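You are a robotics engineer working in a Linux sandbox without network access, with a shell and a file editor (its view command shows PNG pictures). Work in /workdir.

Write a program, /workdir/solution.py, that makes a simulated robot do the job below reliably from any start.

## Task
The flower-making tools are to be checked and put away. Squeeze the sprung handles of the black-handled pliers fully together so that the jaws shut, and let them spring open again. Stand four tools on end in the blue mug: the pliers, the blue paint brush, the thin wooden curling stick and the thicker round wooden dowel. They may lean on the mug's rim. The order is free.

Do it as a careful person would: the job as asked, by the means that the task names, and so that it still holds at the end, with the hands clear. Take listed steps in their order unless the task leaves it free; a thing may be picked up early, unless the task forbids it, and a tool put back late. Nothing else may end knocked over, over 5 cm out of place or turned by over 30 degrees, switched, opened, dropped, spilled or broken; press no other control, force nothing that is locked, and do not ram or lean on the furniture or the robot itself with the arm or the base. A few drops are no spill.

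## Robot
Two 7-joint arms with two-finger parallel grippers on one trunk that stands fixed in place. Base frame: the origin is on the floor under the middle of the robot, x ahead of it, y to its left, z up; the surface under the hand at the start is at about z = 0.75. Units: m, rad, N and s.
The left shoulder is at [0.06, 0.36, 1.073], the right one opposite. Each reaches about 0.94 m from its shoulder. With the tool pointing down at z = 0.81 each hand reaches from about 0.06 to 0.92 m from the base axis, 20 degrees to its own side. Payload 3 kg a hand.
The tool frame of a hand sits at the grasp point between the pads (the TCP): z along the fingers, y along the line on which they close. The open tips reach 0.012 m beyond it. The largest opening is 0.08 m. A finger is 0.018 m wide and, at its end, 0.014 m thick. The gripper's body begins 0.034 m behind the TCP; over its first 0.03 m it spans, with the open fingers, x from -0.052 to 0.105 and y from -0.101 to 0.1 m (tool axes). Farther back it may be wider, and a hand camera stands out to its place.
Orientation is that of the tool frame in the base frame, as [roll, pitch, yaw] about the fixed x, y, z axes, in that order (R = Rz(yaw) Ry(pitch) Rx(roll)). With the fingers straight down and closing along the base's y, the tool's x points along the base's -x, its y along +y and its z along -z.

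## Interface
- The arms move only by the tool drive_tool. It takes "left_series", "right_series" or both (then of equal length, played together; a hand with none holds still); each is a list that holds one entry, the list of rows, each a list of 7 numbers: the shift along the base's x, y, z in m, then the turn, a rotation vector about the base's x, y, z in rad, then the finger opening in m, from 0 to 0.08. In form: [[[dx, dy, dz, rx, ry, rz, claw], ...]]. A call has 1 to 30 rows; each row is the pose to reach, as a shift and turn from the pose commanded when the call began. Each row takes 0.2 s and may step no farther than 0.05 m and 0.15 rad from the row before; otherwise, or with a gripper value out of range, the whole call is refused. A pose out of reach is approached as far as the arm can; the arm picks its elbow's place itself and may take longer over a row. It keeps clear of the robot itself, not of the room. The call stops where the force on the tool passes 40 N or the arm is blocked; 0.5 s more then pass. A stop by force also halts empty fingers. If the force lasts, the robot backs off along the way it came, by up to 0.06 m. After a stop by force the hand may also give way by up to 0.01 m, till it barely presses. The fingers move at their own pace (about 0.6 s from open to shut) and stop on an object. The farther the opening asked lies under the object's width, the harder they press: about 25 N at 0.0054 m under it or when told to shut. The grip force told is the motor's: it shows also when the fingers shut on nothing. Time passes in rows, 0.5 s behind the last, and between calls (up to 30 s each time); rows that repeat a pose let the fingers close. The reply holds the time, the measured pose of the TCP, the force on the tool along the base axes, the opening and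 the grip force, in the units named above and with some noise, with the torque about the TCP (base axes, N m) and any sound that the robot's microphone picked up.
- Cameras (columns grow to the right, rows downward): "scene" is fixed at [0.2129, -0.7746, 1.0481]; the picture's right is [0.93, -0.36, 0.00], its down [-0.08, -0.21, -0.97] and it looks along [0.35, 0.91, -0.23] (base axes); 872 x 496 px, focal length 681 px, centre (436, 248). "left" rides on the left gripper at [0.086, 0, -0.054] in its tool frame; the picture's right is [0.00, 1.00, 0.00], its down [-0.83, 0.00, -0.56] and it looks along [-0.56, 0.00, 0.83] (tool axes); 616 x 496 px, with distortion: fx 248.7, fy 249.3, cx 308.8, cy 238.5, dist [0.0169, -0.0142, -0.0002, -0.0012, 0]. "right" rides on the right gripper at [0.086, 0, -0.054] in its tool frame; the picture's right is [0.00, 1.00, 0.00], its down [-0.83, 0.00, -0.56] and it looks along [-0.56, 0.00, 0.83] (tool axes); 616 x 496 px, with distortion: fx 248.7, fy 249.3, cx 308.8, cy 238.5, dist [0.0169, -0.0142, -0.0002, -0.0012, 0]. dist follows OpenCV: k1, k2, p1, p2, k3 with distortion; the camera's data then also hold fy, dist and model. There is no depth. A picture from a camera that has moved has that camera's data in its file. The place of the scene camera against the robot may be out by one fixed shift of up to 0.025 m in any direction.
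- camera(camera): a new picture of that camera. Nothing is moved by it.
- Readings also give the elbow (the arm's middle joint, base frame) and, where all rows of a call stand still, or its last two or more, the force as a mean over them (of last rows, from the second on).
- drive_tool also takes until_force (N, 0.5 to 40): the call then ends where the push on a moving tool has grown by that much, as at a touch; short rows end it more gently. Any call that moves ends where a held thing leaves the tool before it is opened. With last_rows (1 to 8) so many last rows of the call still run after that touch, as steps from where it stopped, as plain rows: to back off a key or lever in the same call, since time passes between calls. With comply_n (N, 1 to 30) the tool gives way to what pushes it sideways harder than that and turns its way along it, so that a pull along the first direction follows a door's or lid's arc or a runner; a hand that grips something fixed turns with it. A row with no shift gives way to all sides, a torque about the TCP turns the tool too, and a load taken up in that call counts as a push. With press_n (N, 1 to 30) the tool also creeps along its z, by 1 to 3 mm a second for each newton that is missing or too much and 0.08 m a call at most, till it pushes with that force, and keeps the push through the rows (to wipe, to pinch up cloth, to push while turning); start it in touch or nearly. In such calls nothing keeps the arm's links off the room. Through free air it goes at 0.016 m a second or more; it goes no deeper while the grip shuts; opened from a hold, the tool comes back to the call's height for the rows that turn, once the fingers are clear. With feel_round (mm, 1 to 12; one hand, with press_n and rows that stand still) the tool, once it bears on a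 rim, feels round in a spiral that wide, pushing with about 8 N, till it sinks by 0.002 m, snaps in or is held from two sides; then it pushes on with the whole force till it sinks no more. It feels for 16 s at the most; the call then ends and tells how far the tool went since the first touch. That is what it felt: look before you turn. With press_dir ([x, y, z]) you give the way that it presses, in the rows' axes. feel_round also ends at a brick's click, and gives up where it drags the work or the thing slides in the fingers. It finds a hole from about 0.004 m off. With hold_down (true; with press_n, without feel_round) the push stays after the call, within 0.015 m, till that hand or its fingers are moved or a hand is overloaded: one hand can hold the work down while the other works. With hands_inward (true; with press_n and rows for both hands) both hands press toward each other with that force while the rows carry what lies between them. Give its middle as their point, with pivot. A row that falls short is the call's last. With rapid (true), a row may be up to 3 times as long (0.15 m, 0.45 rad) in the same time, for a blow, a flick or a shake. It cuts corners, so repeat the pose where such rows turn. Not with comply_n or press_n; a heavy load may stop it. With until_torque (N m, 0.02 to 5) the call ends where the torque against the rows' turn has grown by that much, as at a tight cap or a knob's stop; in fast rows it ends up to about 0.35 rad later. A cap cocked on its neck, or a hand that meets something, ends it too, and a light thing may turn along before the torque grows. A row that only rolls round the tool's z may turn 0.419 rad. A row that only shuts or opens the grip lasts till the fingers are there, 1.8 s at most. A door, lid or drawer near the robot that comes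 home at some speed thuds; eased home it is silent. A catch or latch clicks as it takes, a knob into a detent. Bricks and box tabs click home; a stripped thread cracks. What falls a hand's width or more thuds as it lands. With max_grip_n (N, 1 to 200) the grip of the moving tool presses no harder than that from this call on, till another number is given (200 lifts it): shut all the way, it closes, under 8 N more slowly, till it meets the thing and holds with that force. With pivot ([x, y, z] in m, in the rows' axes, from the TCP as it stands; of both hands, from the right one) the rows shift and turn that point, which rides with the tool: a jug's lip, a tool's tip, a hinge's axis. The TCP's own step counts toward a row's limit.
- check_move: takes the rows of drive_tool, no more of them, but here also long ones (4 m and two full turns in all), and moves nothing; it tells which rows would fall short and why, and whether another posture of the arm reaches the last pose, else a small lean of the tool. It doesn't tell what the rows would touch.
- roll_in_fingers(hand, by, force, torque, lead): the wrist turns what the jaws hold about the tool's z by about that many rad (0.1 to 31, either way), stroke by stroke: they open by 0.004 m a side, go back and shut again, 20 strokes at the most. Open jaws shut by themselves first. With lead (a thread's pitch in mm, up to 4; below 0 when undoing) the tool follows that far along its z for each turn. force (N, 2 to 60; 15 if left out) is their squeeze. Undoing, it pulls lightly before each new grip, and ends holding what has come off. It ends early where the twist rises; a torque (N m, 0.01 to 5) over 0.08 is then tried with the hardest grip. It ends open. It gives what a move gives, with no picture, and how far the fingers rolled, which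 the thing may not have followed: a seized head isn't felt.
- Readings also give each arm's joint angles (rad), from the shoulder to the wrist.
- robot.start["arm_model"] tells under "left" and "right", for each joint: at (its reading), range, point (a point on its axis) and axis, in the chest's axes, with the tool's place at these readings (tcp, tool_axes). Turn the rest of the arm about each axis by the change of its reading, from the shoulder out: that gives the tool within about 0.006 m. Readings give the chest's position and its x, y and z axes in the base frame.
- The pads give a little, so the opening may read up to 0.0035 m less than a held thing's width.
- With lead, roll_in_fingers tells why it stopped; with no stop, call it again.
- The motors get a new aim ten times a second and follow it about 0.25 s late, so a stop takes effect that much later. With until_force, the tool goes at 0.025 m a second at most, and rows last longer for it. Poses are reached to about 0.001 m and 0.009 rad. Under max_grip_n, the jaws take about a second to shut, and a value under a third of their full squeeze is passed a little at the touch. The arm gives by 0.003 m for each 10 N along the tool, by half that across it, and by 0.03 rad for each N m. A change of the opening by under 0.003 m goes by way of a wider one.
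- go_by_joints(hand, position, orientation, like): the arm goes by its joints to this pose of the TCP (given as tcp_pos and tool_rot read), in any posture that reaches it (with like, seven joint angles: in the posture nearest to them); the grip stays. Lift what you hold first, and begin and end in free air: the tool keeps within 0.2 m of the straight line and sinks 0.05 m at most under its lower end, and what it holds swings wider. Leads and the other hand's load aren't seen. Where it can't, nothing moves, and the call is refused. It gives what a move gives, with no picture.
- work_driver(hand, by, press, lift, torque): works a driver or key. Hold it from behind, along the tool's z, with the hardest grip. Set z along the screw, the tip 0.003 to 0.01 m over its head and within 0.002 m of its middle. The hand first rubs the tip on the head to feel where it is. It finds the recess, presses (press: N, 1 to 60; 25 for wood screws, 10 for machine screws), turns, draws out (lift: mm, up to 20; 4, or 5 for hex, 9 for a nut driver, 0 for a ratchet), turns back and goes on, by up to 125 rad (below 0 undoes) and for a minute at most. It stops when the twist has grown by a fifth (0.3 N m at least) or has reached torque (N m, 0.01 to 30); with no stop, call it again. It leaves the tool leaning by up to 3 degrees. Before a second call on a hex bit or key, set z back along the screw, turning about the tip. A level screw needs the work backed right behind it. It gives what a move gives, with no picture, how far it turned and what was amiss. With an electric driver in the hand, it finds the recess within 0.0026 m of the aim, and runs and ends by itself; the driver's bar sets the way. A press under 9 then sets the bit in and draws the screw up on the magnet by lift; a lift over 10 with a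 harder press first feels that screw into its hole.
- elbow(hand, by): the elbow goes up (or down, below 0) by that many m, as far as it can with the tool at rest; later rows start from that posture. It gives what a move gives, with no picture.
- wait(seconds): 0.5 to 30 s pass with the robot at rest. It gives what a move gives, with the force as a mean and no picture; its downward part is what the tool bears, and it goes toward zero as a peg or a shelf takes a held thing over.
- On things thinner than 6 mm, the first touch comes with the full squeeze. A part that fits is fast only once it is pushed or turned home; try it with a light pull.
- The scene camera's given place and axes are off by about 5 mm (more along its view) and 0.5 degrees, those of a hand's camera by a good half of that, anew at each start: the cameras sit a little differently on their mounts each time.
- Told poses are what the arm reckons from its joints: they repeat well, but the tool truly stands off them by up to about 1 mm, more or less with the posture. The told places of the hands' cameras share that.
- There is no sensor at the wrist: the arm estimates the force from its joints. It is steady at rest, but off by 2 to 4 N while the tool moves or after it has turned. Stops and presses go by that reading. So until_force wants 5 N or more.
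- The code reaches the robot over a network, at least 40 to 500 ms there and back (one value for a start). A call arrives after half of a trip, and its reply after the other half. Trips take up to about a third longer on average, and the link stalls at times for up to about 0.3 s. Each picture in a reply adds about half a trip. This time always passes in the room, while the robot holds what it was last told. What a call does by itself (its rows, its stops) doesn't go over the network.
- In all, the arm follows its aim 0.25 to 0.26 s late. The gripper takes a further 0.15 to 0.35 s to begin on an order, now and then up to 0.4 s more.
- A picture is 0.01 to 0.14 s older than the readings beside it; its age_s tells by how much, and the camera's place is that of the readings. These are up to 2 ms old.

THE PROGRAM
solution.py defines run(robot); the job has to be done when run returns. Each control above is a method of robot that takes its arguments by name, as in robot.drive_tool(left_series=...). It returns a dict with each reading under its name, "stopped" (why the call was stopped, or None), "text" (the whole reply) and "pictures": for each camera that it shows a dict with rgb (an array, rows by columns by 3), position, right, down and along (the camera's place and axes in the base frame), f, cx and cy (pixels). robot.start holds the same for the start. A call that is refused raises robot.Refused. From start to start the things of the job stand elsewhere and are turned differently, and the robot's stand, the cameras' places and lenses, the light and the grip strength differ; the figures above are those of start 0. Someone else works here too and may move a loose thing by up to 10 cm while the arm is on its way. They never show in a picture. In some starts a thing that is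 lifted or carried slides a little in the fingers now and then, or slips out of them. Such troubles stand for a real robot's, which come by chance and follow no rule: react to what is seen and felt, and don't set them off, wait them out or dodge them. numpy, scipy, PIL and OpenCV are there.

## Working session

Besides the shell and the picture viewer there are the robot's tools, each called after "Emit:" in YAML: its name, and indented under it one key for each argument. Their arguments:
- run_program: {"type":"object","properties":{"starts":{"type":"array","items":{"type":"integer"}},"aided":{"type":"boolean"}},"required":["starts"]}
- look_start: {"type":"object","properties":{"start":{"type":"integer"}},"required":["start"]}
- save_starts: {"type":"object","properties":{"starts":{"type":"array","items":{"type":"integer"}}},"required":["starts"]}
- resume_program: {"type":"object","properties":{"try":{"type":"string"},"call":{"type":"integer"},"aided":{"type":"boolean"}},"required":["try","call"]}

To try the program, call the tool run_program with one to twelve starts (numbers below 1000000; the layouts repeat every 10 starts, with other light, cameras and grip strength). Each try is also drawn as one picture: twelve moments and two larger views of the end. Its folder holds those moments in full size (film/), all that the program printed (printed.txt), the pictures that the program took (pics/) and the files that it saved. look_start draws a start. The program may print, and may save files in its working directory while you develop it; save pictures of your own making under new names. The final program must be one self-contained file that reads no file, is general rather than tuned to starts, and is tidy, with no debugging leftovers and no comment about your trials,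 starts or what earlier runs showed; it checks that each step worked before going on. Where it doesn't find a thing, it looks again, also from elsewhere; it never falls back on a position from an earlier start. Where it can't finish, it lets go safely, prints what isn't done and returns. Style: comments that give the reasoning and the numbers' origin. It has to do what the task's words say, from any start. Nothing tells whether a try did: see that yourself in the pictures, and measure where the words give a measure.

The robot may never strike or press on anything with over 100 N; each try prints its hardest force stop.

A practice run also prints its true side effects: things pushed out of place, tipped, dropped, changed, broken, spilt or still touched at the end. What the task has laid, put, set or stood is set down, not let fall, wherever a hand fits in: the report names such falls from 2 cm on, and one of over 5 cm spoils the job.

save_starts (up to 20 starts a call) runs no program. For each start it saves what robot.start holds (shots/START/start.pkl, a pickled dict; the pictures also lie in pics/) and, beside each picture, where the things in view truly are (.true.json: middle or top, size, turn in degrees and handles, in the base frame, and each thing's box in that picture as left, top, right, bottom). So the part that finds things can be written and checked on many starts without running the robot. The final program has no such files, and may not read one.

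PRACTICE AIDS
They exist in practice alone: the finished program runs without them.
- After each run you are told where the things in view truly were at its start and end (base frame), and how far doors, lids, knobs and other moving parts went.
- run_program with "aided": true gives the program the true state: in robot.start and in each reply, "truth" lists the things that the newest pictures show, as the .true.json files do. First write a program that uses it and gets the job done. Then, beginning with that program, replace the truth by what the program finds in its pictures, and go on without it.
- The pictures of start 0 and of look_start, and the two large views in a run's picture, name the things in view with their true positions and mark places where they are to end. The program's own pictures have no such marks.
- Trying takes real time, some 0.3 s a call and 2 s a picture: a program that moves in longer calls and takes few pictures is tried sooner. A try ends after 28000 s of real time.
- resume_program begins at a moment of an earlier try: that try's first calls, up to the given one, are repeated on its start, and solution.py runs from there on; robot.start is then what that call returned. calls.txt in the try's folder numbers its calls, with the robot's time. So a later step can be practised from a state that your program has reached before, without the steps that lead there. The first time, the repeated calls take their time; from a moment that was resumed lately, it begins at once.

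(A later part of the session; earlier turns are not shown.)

View /tmp/m_left0.png

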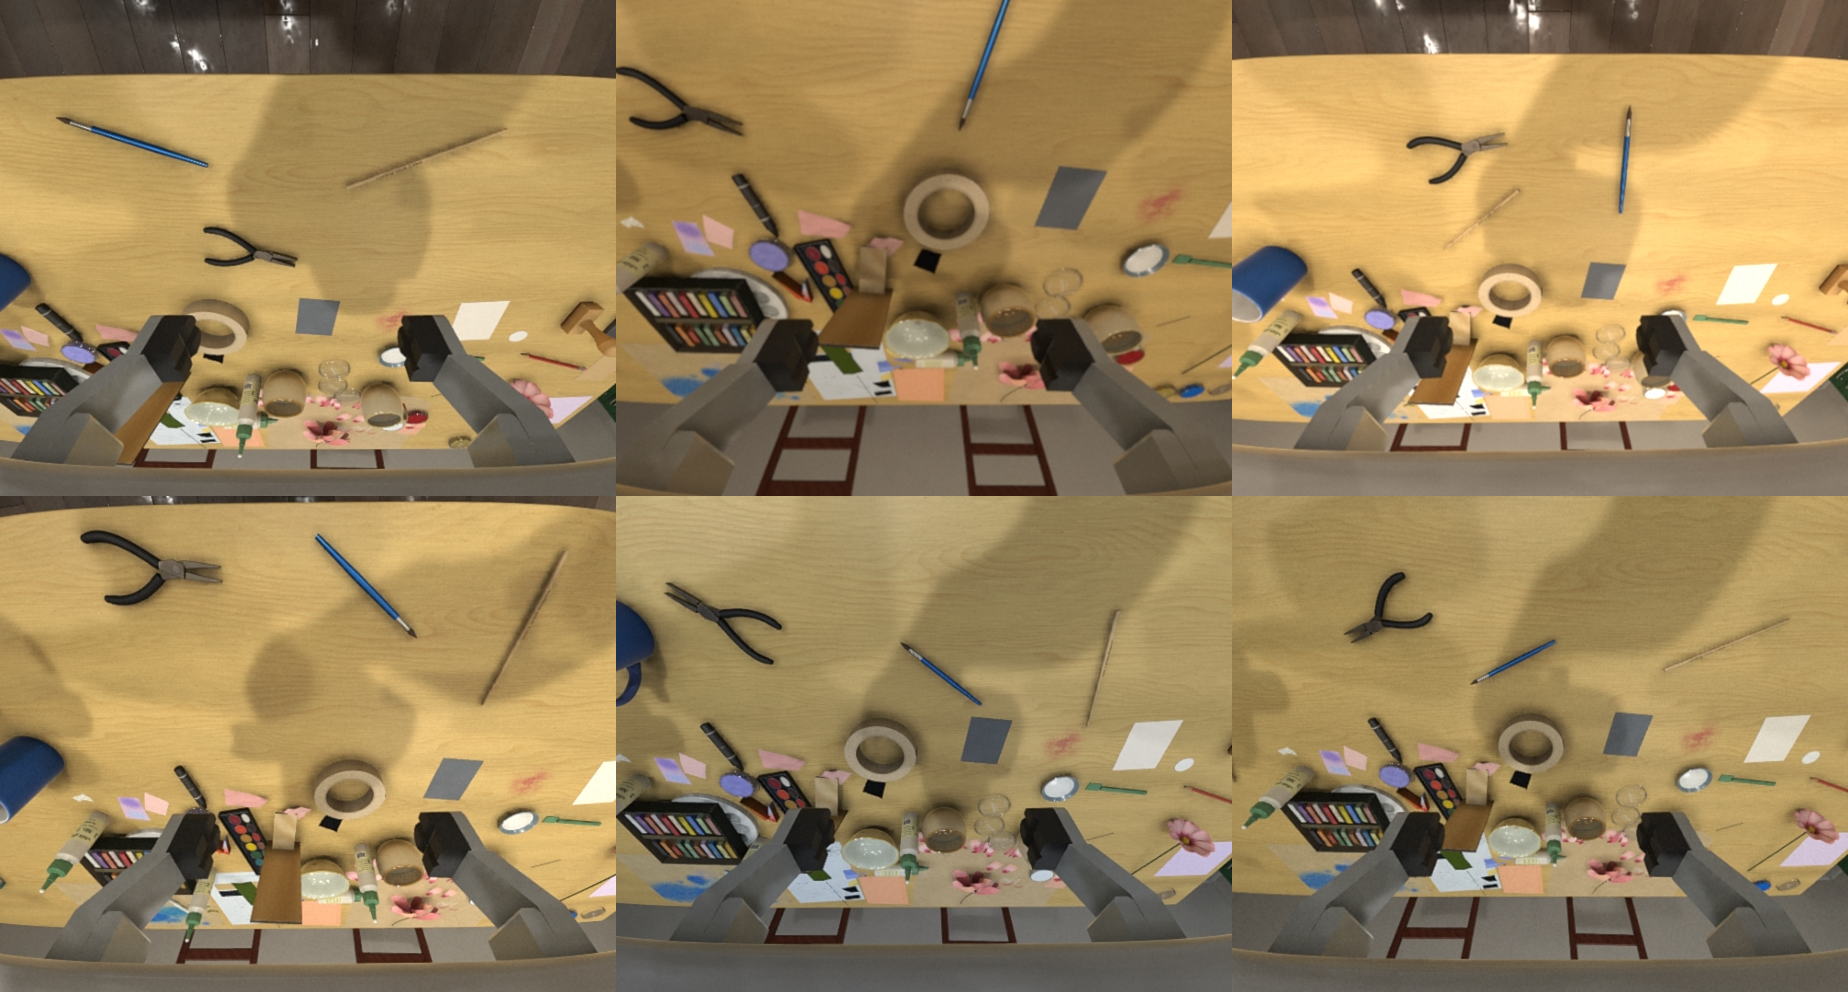

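View /tmp/m_right0.png

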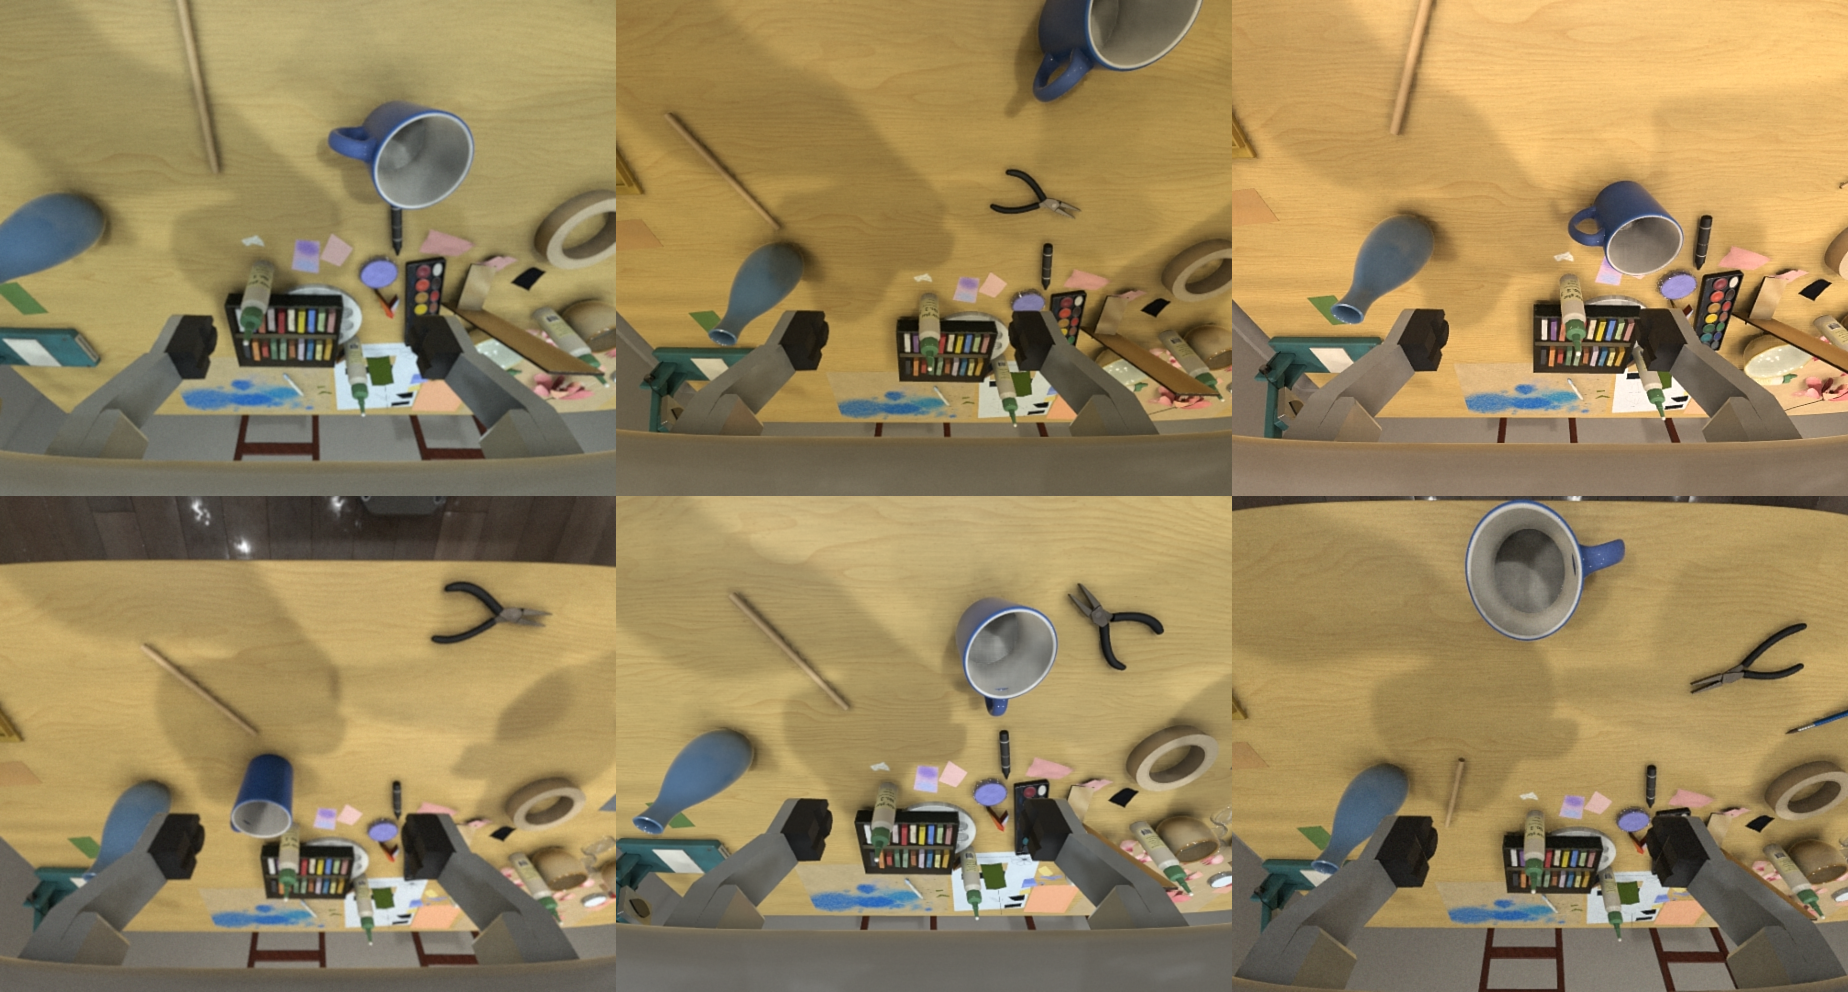

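View /tmp/m_right1.png

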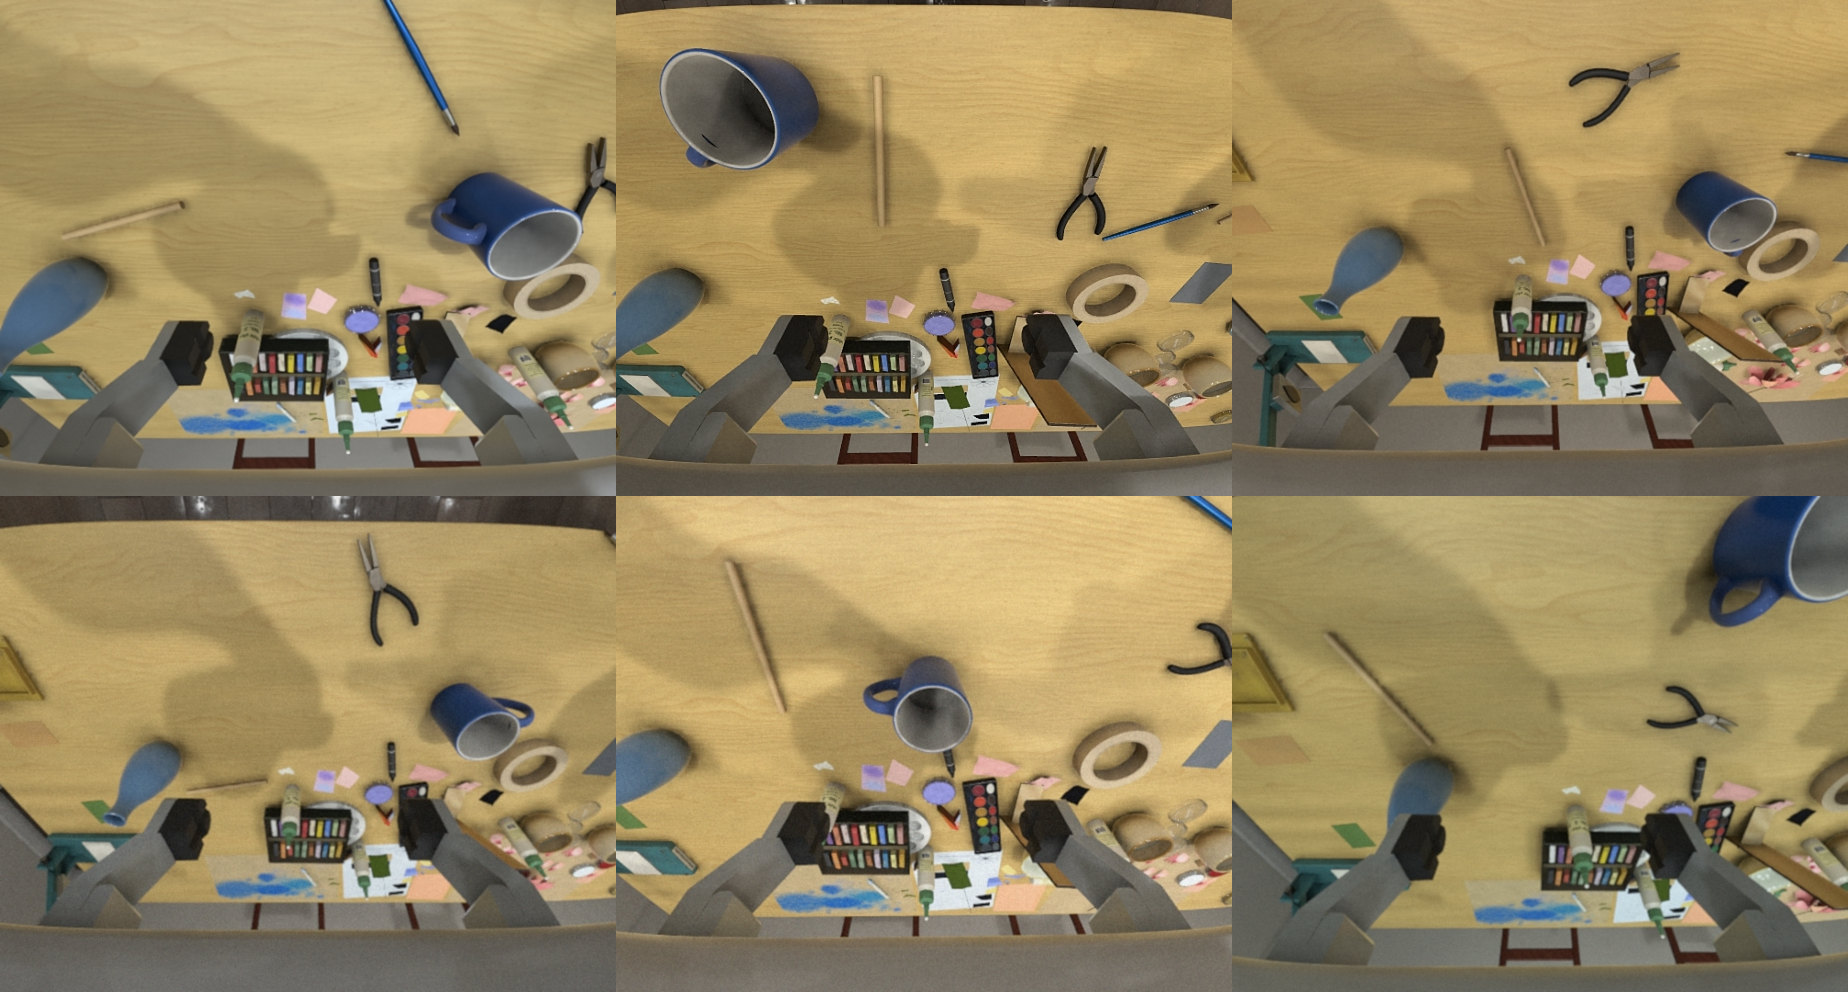

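View /tmp/m_scene1.png

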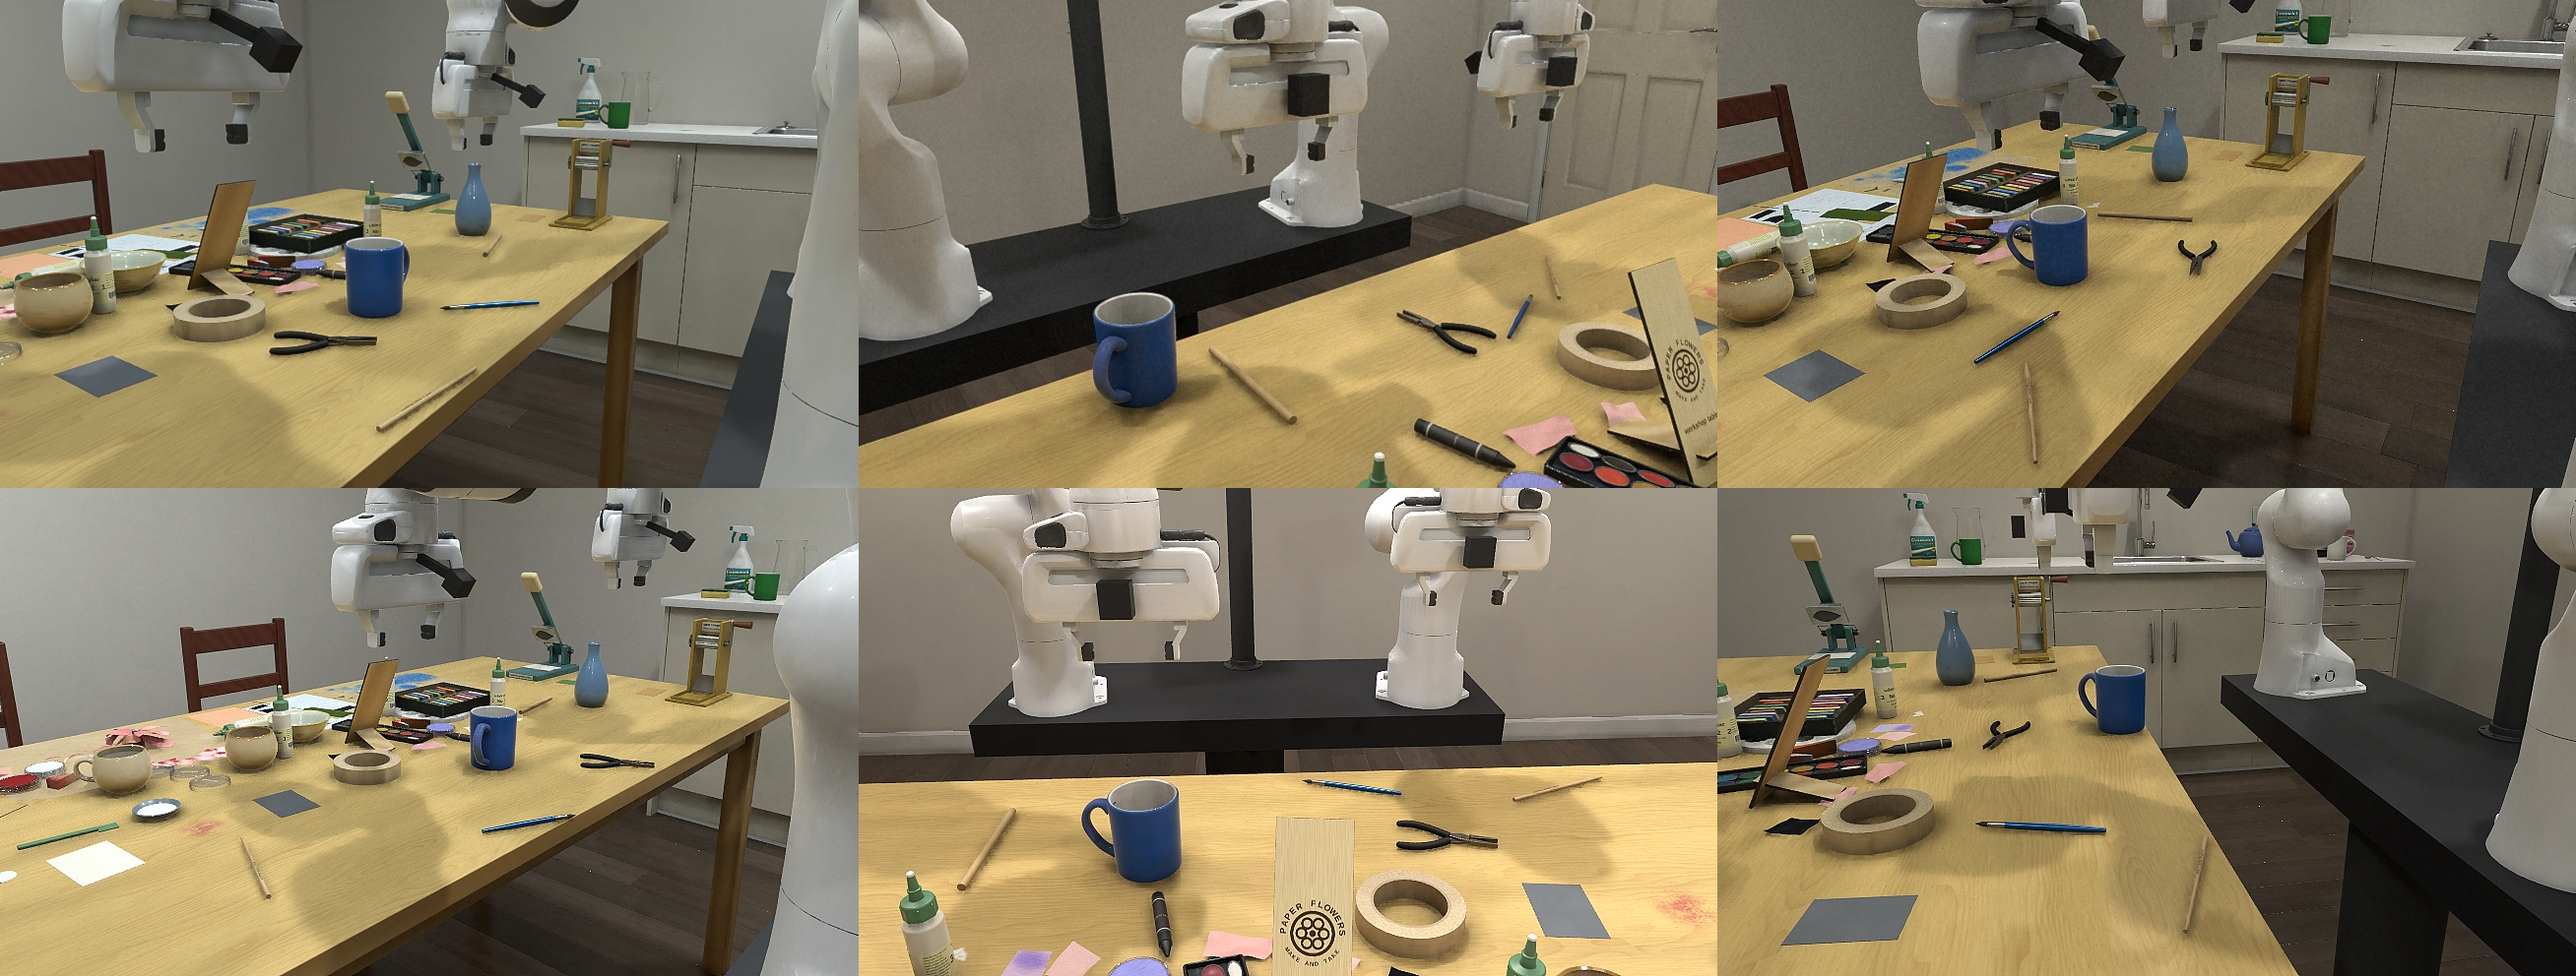

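```bash
cd /workdir; cat > solution.py <<'E'
import numpy as np, time, pickle
from scipy.spatial.transform import Rotation as Rot
def run(robot):
    st=robot.start
    pose={h:(np.array(st[h+'_tcp_pos']),Rot.from_euler('xyz',st[h+'_tool_rot'])) for h in('left','right')}
    D=Rot.from_matrix(np.diag([-1,1,-1.]))
    def move(goals,gap=0.08):
        n=1
        for h,(p,R) in goals.items():
            n=max(n,int(np.linalg.norm(p-pose[h][0])/0.04)+1,int((R*pose[h][1].inv()).magnitude()/0.13)+1)
        a={}
        for h,(p,R) in goals.items():
            d=np.r_[p-pose[h][0],(R*pose[h][1].inv()).as_rotvec()]
            a[h+'_series']=[[list(map(float,d*(i+1)/n))+[gap] for i in range(n)]]
            pose[h]=(np.array(p),R)
        t=time.time(); r=robot.drive_tool(**a); print('real',time.time()-t,r['text'],list(r['pictures']),list(r.keys()))
        return r
    pics=[]
    def shot(h):
        t=time.time(); r=robot.camera(camera=h); print('cam real',time.time()-t,r['text'][:200],list(r.keys()))
        pics.append((h,r))
    T=lambda a:Rot.from_euler('y',a,degrees=True)*D
    for rows in ([[0.6,0,0,0,0,0,0.08]],[[0,0,0.05,0,0,0,0.08],[0,0,0.05,0,0,3.0,0.08],[0,0,0.05,0,0,-3.0,0.08]],[[0,-0.5,0,0,0,0,0.08]],[[0,0,0.05,0,0,0,0.08]]):
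        t=time.time(); r=robot.check_move(left_series=[rows]); print('check',time.time()-t,r)
    move({'left':(np.array([0.5,0.38,1.05]),T(25)),'right':(np.array([0.5,-0.08,1.05]),T(25))}); shot('left');shot('right')
    move({'left':(np.array([0.5,0.10,1.05]),T(25)),'right':(np.array([0.5,-0.40,1.05]),T(25))}); shot('left');shot('right')
    move({'left':(np.array([0.6,0.26,0.83]),T(34)),'right':(np.array([0.62,-0.11,0.92]),T(34))}); shot('left');shot('right');shot('scene')
    move({'left':(np.array([0.48,0.16,0.80]),T(34)),'right':(np.array([0.6,-0.3,0.85]),T(34))},0.03); shot('left');shot('right');shot('scene')
    move({'left':(np.array([0.49,0.45,0.80]),T(34))},0.03); shot('left')
    pickle.dump(pics,open('probe.pkl','wb'))
E
```

```text
(no output)
```

Emit:
run_program:
  starts: [0]
  aided: true

```text
start 0: the program ran to its end; ended at 13 s after 20 calls; force stops 0; side effects: none; picture: runs/002_start0/film.png
truly, at the start (base frame, m): pliers handle middle [0.611, 0.247, 0.754], turned to -0.0 degrees (shut 0.0, open 14.0); black-handled pliers middle [0.59, 0.263, 0.755], turned 76.0 degrees; spare mug top [0.634, -0.104, 0.757], turned -100.0 degrees; blue paint brush middle [0.458, 0.16, 0.754], turned -109.0 degrees; wooden curling stick middle [0.477, 0.458, 0.754], turned 111.0 degrees; long wooden dowel middle [0.587, -0.306, 0.755], turned -1.0 degrees; blue mug middle [0.631, -0.122, 0.797], turned -100.0 degrees; glue nozzle cap middle [0.825, -0.267, 0.862], turned -105.0 degrees; number 3 glue bottle middle [0.825, -0.267, 0.796], turned -105.0 degrees; black wax crayon middle [0.749, -0.076, 0.757], turned 13.0 degrees; pale pink crepe paper scrap middle [0.795, -0.155, 0.751], its own corners [[0.823, -0.148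, 0.75], [0.788, -0.131, 0.75], [0.762, -0.164, 0.75], [0.807, -0.179, 0.75]], 100% lying open; lilac crepe paper swatch middle [0.804, -0.2, 0.75], its own corners [[0.837, -0.181, 0.75], [0.776, -0.181, 0.75], [0.773, -0.214, 0.75], [0.829, -0.223, 0.75]], 100% lying open; purple pastel pan middle [0.83, -0.088, 0.756], turned 180.0 degrees; pale pink crepe paper scrap middle [0.781, 0.004, 0.752], its own corners [[0.801, 0.027, 0.752], [0.779, 0.048, 0.754], [0.755, -0.026, 0.75], [0.793, -0.033, 0.751]], 100% lying open; cream pastel stick middle [0.914, -0.225, 0.778], turned 178.0 degrees; bright blue pastel stick middle [0.917, -0.192, 0.778], turned 179.0 degrees
truly, at the end (base frame, m): pliers handle middle [0.611, 0.247, 0.754], turned to -0.0 degrees (shut 0.0, open 14.0); black-handled pliers middle [0.59, 0.263, 0.755], turned 76.0 degrees; spare mug top [0.634, -0.104, 0.757], turned -100.0 degrees; blue paint brush middle [0.458, 0.16, 0.754], turned -109.0 degrees; wooden curling stick middle [0.477, 0.458, 0.754], turned 111.0 degrees; long wooden dowel middle [0.587, -0.306, 0.755], turned -1.0 degrees; blue mug middle [0.631, -0.122, 0.797], turned -100.0 degrees; glue nozzle cap middle [0.825, -0.267, 0.862], turned -105.0 degrees; number 3 glue bottle middle [0.825, -0.267, 0.796], turned -105.0 degrees; blue bottle vase middle [0.73, -0.5, 0.823], turned 180.0 degrees; lilac crepe paper swatch middle [0.804, -0.2, 0.75], its own corners [[0.837, -0.181, 0.75], [0.776, -0.181, 0.75], [0.773, -0.214, 0.75], [0.829, -0.223, 0.75]], 100% lying open; pale pink crepe paper scrap middle [0.795, -0.155, 0.751], its own corners [[0.823, -0.148, 0.75], [0.788, -0.131, 0.75], [0.762, -0.164, 0.75], [0.807, -0.179, 0.75]], 100% lying open; grey backing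 card middle [0.74, 0.35, 0.75], turned 174.0 degrees; black wax crayon middle [0.749, -0.076, 0.757], turned 13.0 degrees; cream colour test card middle [0.75, 0.62, 0.75], turned -176.0 degrees; warm grey pastel stick middle [0.912, -0.258, 0.778], turned 178.0 degrees
truly, parts that move: pliers handle turns from 0 (shut) to 14 (open) degrees: -0 at the start, -0 to -0 on the way, -0 at the end; crimper crank turns from 0 (shut) to 360 (open) degrees: 0 at the start, 0 to 0 on the way, 0 at the end
9, -3.14]
right_force: [-0.6, -0.6, -0.2]
right_torque: [-0.08, -0.05, 0.14]
right_finger_gap: 0.0295
right_grip_force: 0.1
right_joint angles: [0.075, 0.634, 0.019, 1.71, 0.045, 1.395, 0.072]
right_elbow: [0.3129, -0.339, 1.2791]
left joints allow a turn about the tool's z of: [4.712, -1.92]
right joints allow a turn about the tool's z of: [2.618, -4.363]
chest position: [-0.0, 0.0002, 1.0731]
chest axes: [[1.0, -0.0001, 0.0], [0.0001, 1.0, -0.0002], [0.0, 0.0002, 1.0]] [] ['stopped', 'text', 'time_s', 'left_tcp_pos', 'left_tool_rot', 'left_force', 'left_torque', 'left_finger_gap', 'left_grip_force', 'left_joint angles', 'left_elbow', 'right_tcp_pos', 'right_tool_rot', 'right_force', 'right_torque', 'right_finger_gap', 'right_grip_force', 'right_joint angles', 'right_elbow', "left joints allow a turn about the tool's z of", "right joints allow a turn about the tool's z of", 'chest position', 'chest axes', 'truth', 'pictures']
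cam real 0.8264551162719727 taken ['stopped', 'text', 'taken', 'truth', 'pictures']
cam real 0.7705950736999512 taken ['stopped', 'text', 'taken', 'truth', 'pictures']
cam real 0.8231334686279297 taken ['stopped', 'text', 'taken', 'truth', 'pictures']
real 1.3594462871551514 time_s: 12.4
left_tcp_pos: [0.4904, 0.4508, 0.7998]
left_tool_rot: [-3.14, -0.592, 3.136]
left_force: [-1.2, -1.1, 0.8]
left_torque: [-0.05, -0.37, 0.0]
left_finger_gap: 0.0304
left_grip_force: 0.1
left_joint angles: [-0.133, 0.483, -0.04, 2.147, -0.089, 1.098, -0.113]
left_elbow: [0.2771, 0.3921, 1.315]
right_tcp_pos: [0.5999, -0.2997, 0.8495]
right_tool_rot: [-3.141, -0.597, -3.14]
right_force: [0.2, -0.8, -0.6]
right_torque: [-0.09, 0.0, 0.09]
right_finger_gap: 0.0295
right_grip_force: 0.0
right_joint angles: [0.077, 0.634, 0.019, 1.71, 0.044, 1.395, 0.073]
right_elbow: [0.3129, -0.339, 1.2791]
left joints allow a turn about the tool's z of: [4.189, -2.967]
chest position: [0.0001, 0.0, 1.0731]
chest axes: [[1.0, 0.0001, -0.0002], [-0.0001, 1.0, 0.0], [0.0002, 0.0, 1.0]] [] ['stopped', 'text', 'time_s', 'left_tcp_pos', 'left_tool_rot', 'left_force', 'left_torque', 'left_finger_gap', 'left_grip_force', 'left_joint angles', 'left_elbow', 'right_tcp_pos', 'right_tool_rot', 'right_force', 'right_torque', 'right_finger_gap', 'right_grip_force', 'right_joint angles', 'right_elbow', "left joints allow a turn about the tool's z of", 'chest position', 'chest axes', 'truth', 'pictures']
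cam real 0.7981657981872559 taken ['stopped', 'text', 'taken', 'truth', 'pictures']
```

```bash
cd /workdir; ls -R runs/002_start0; ls; grep check runs/002_start0/printed.txt | cut -c1-900; cat runs/002_start0/calls.txt | cut -c1-150; python3 -c "
from PIL import Image
import glob
fs=[f for f in sorted(glob.glob('runs/002_start0/pics/*.png')) if 'scene' not in f][-9:]
print(fs)
ims=[Image.open(f) for f in fs]
w,h=ims[0].size
M=Image.new('RGB',(w*3,h*3))
for i,im in enumerate(ims): M.paste(im,((i%3)*w,(i//3)*h))
M.save('/tmp/m.png')
"
```

```text
runs/002_start0:
calls.txt
film
film.png
pics
printed.txt
probe.pkl
solution.py

runs/002_start0/film:
00_0s.png
01_0s.png
02_5s.png
03_5s.png
04_5s.png
05_8s.png
06_8s.png
07_10s.png
08_10s.png
09_10s.png
10_13s.png
11_13s.png

runs/002_start0/pics:
000_left.json
000_left.png
000_right.json
000_right.png
000_scene.json
000_scene.png
006_left.json
006_left.png
007_right.json
007_right.png
009_left.json
009_left.png
011_right.json
011_right.png
013_left.json
013_left.png
014_right.json
014_right.png
015_scene.json
015_scene.png
017_left.json
017_left.png
018_right.json
018_right.png
019_scene.json
019_scene.png
021_left.json
021_left.png
pics
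runs
shots
solution.py
start0
summ.py
check 0.5521953105926514 {'stopped': None, 'text': 'left hand would fall short: row 1 (row 1: the arm is stretched; short by 0.22 m and 0.0 rad; no clear posture reaches the last pose from here)', 'left hand would fall short': 'row 1 (row 1: the arm is stretched; short by 0.22 m and 0.0 rad; no clear posture reaches the last pose from here)', 'truth': [{'name': 'pliers handle', 'centre': [0.611, 0.247, 0.754], 'moves': 'turns', 'axis': [0.0, 0.0, -1.0], 'pivot': [0.604, 0.28, 0.755], 'now': -0.0, 'shut_open': [0.0, 14.0]}, {'name': 'black-handled pliers', 'centre': [0.59, 0.263, 0.755], 'size': [0.123, 0.039, 0.009], 'yaw': 76.0, 'tilt': 0, 'foot_top_z': [0.75, 0.759]}, {'name': 'spare mug', 'top': [0.634, -0.104, 0.757], 'size': [0.051, 0.051], 'yaw': -100.0}, {'name': 'blue paint brush', 'centre': [0.458, 0.16, 0.754], 'size': [0.145, 0.008, 0.008], 'yaw': -109.0, 'tilt': 0, 'foot_top_
check 0.49855494499206543 {'stopped': None, 'text': 'every row is in reach', 'every row is in reach': '', 'truth': [{'name': 'pliers handle', 'centre': [0.611, 0.247, 0.754], 'moves': 'turns', 'axis': [0.0, 0.0, -1.0], 'pivot': [0.604, 0.28, 0.755], 'now': -0.0, 'shut_open': [0.0, 14.0]}, {'name': 'black-handled pliers', 'centre': [0.59, 0.263, 0.755], 'size': [0.123, 0.039, 0.009], 'yaw': 76.0, 'tilt': 0, 'foot_top_z': [0.75, 0.759]}, {'name': 'spare mug', 'top': [0.634, -0.104, 0.757], 'size': [0.051, 0.051], 'yaw': -100.0}, {'name': 'blue paint brush', 'centre': [0.458, 0.16, 0.754], 'size': [0.145, 0.008, 0.008], 'yaw': -109.0, 'tilt': 0, 'foot_top_z': [0.75, 0.758]}, {'name': 'wooden curling stick', 'centre': [0.477, 0.458, 0.754], 'size': [0.165, 0.007, 0.007], 'yaw': 111.0, 'tilt': 0, 'foot_top_z': [0.75, 0.757]}, {'name': 'long wooden dowel',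 'centre': [0.587, -0.306, 0.755], 'si
check 0.360476016998291 {'stopped': None, 'text': 'left hand would fall short: row 1 (row 1: the arm would meet the other arm; short by 0.092 m and 0.0 rad; no clear posture reaches the last pose from here; it does with the tool turned by [-0.524, 0.0, 0.0] rad about the base axes)', 'left hand would fall short': 'row 1 (row 1: the arm would meet the other arm; short by 0.092 m and 0.0 rad; no clear posture reaches the last pose from here; it does with the tool turned by [-0.524, 0.0, 0.0] rad about the base axes)', 'truth': [{'name': 'pliers handle', 'centre': [0.611, 0.247, 0.754], 'moves': 'turns', 'axis': [0.0, 0.0, -1.0], 'pivot': [0.604, 0.28, 0.755], 'now': -0.0, 'shut_open': [0.0, 14.0]}, {'name': 'black-handled pliers', 'centre': [0.59, 0.263, 0.755], 'size': [0.123, 0.039, 0.009], 'yaw': 76.0, 'tilt': 0, 'foot_top_z': [0.75, 0.759]}, {'name': 'spare mug', 'top': [0.634, -0.104,
check 0.10350799560546875 {'stopped': None, 'text': 'every row is in reach', 'every row is in reach': '', 'truth': [{'name': 'pliers handle', 'centre': [0.611, 0.247, 0.754], 'moves': 'turns', 'axis': [0.0, 0.0, -1.0], 'pivot': [0.604, 0.28, 0.755], 'now': -0.0, 'shut_open': [0.0, 14.0]}, {'name': 'black-handled pliers', 'centre': [0.59, 0.263, 0.755], 'size': [0.123, 0.039, 0.009], 'yaw': 76.0, 'tilt': 0, 'foot_top_z': [0.75, 0.759]}, {'name': 'spare mug', 'top': [0.634, -0.104, 0.757], 'size': [0.051, 0.051], 'yaw': -100.0}, {'name': 'blue paint brush', 'centre': [0.458, 0.16, 0.754], 'size': [0.145, 0.008, 0.008], 'yaw': -109.0, 'tilt': 0, 'foot_top_z': [0.75, 0.758]}, {'name': 'wooden curling stick', 'centre': [0.477, 0.458, 0.754], 'size': [0.165, 0.007, 0.007], 'yaw': 111.0, 'tilt': 0, 'foot_top_z': [0.75, 0.757]}, {'name': 'long wooden dowel',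 'centre': [0.587, -0.306, 0.755], 'si
1 0.1 s check_move
2 0.2 s check_move
3 0.3 s check_move
4 0.3 s check_move
5 2.3 s drive_tool
6 2.4 s camera
7 2.5 s camera
8 4.9 s drive_tool
9 5.0 s camera
10 5.2 s camera
11 7.6 s drive_tool
12 7.7 s camera
13 7.8 s camera
14 8.0 s camera
15 9.8 s drive_tool
16 9.9 s camera
17 10.0 s camera
18 10.2 s camera
19 12.4 s drive_tool
20 12.5 s camera
['runs/002_start0/pics/006_left.png', 'runs/002_start0/pics/007_right.png', 'runs/002_start0/pics/009_left.png', 'runs/002_start0/pics/011_right.png', 'runs/002_start0/pics/013_left.png', 'runs/002_start0/pics/014_right.png', 'runs/002_start0/pics/017_left.png', 'runs/002_start0/pics/018_right.png', 'runs/002_start0/pics/021_left.png']
```

View /tmp/m.png

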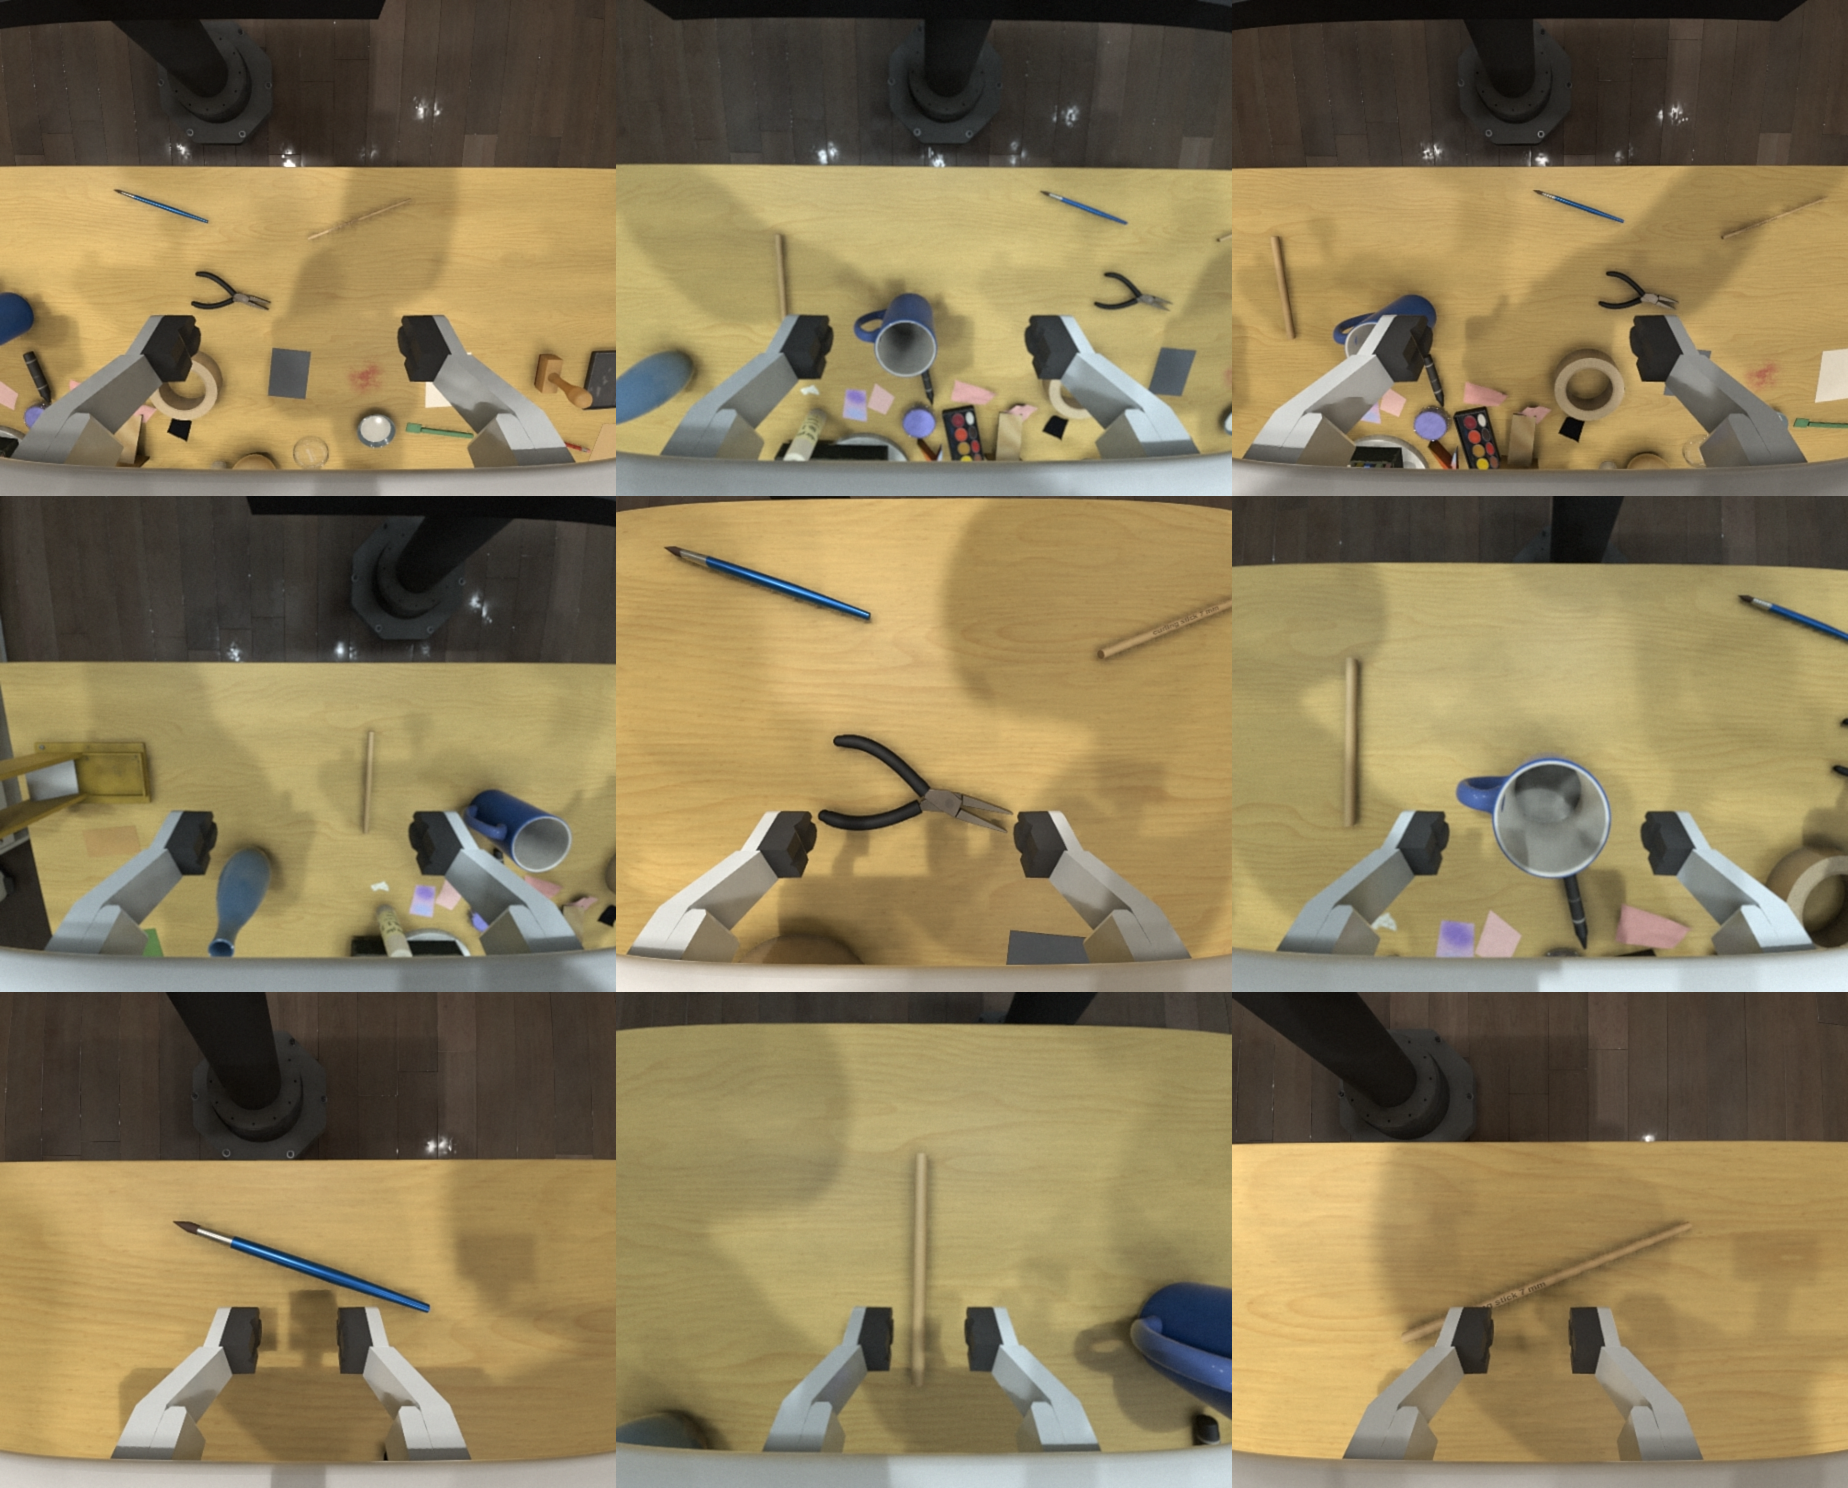

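```bash
cd /workdir; cat > /tmp/a.py <<'E'
import pickle, numpy as np, cv2
from scipy.spatial.transform import Rotation as Rot
def proj(c,P):
    d=np.atleast_2d(P)-c['position']; z=d@c['along']
    return np.c_[c['cx']+c['f']*(d@c['right'])/z,c['cy']+c['f']*(d@c['down'])/z]
out=[]
for s,h in((0,'left'),(10,'right'),(7,'right'),(6,'left'),(11,'right'),(16,'right')):
    d=pickle.load(open(f'shots/{s}/start.pkl','rb')); c=d['pictures']['scene']
    R=Rot.from_euler('xyz',d[h+'_tool_rot']).as_matrix(); p=np.array(d[h+'_tcp_pos'])
    u=proj(c,p+R@[0,0,-0.07])[0]; sc=c['f']/((p-c['position'])@c['along'])
    k=600/(0.3*sc)
    M=np.array([[k,0,300-k*u[0]],[0,k,250-k*u[1]]])
    im=cv2.warpAffine(c['rgb'],M,(600,500),flags=cv2.INTER_CUBIC)
    for q in([0,0,0],[0.086,0,-0.054],[-0.052,0,-0.034],[-0.052,0,-0.064],[0,0.1,-0.034],[0,-0.1,-0.034]):
        v=proj(c,p+R@q)[0]; v=M@np.r_[v,1]; cv2.circle(im,(int(v[0]),int(v[1])),3,(255,0,0),-1)
    out.append(im)
cv2.imwrite('/tmp/m.png',np.vstack([np.hstack(out[:3]),np.hstack(out[3:])])[...,::-1])
E
python3 /tmp/a.py
```

```text
(no output)
```

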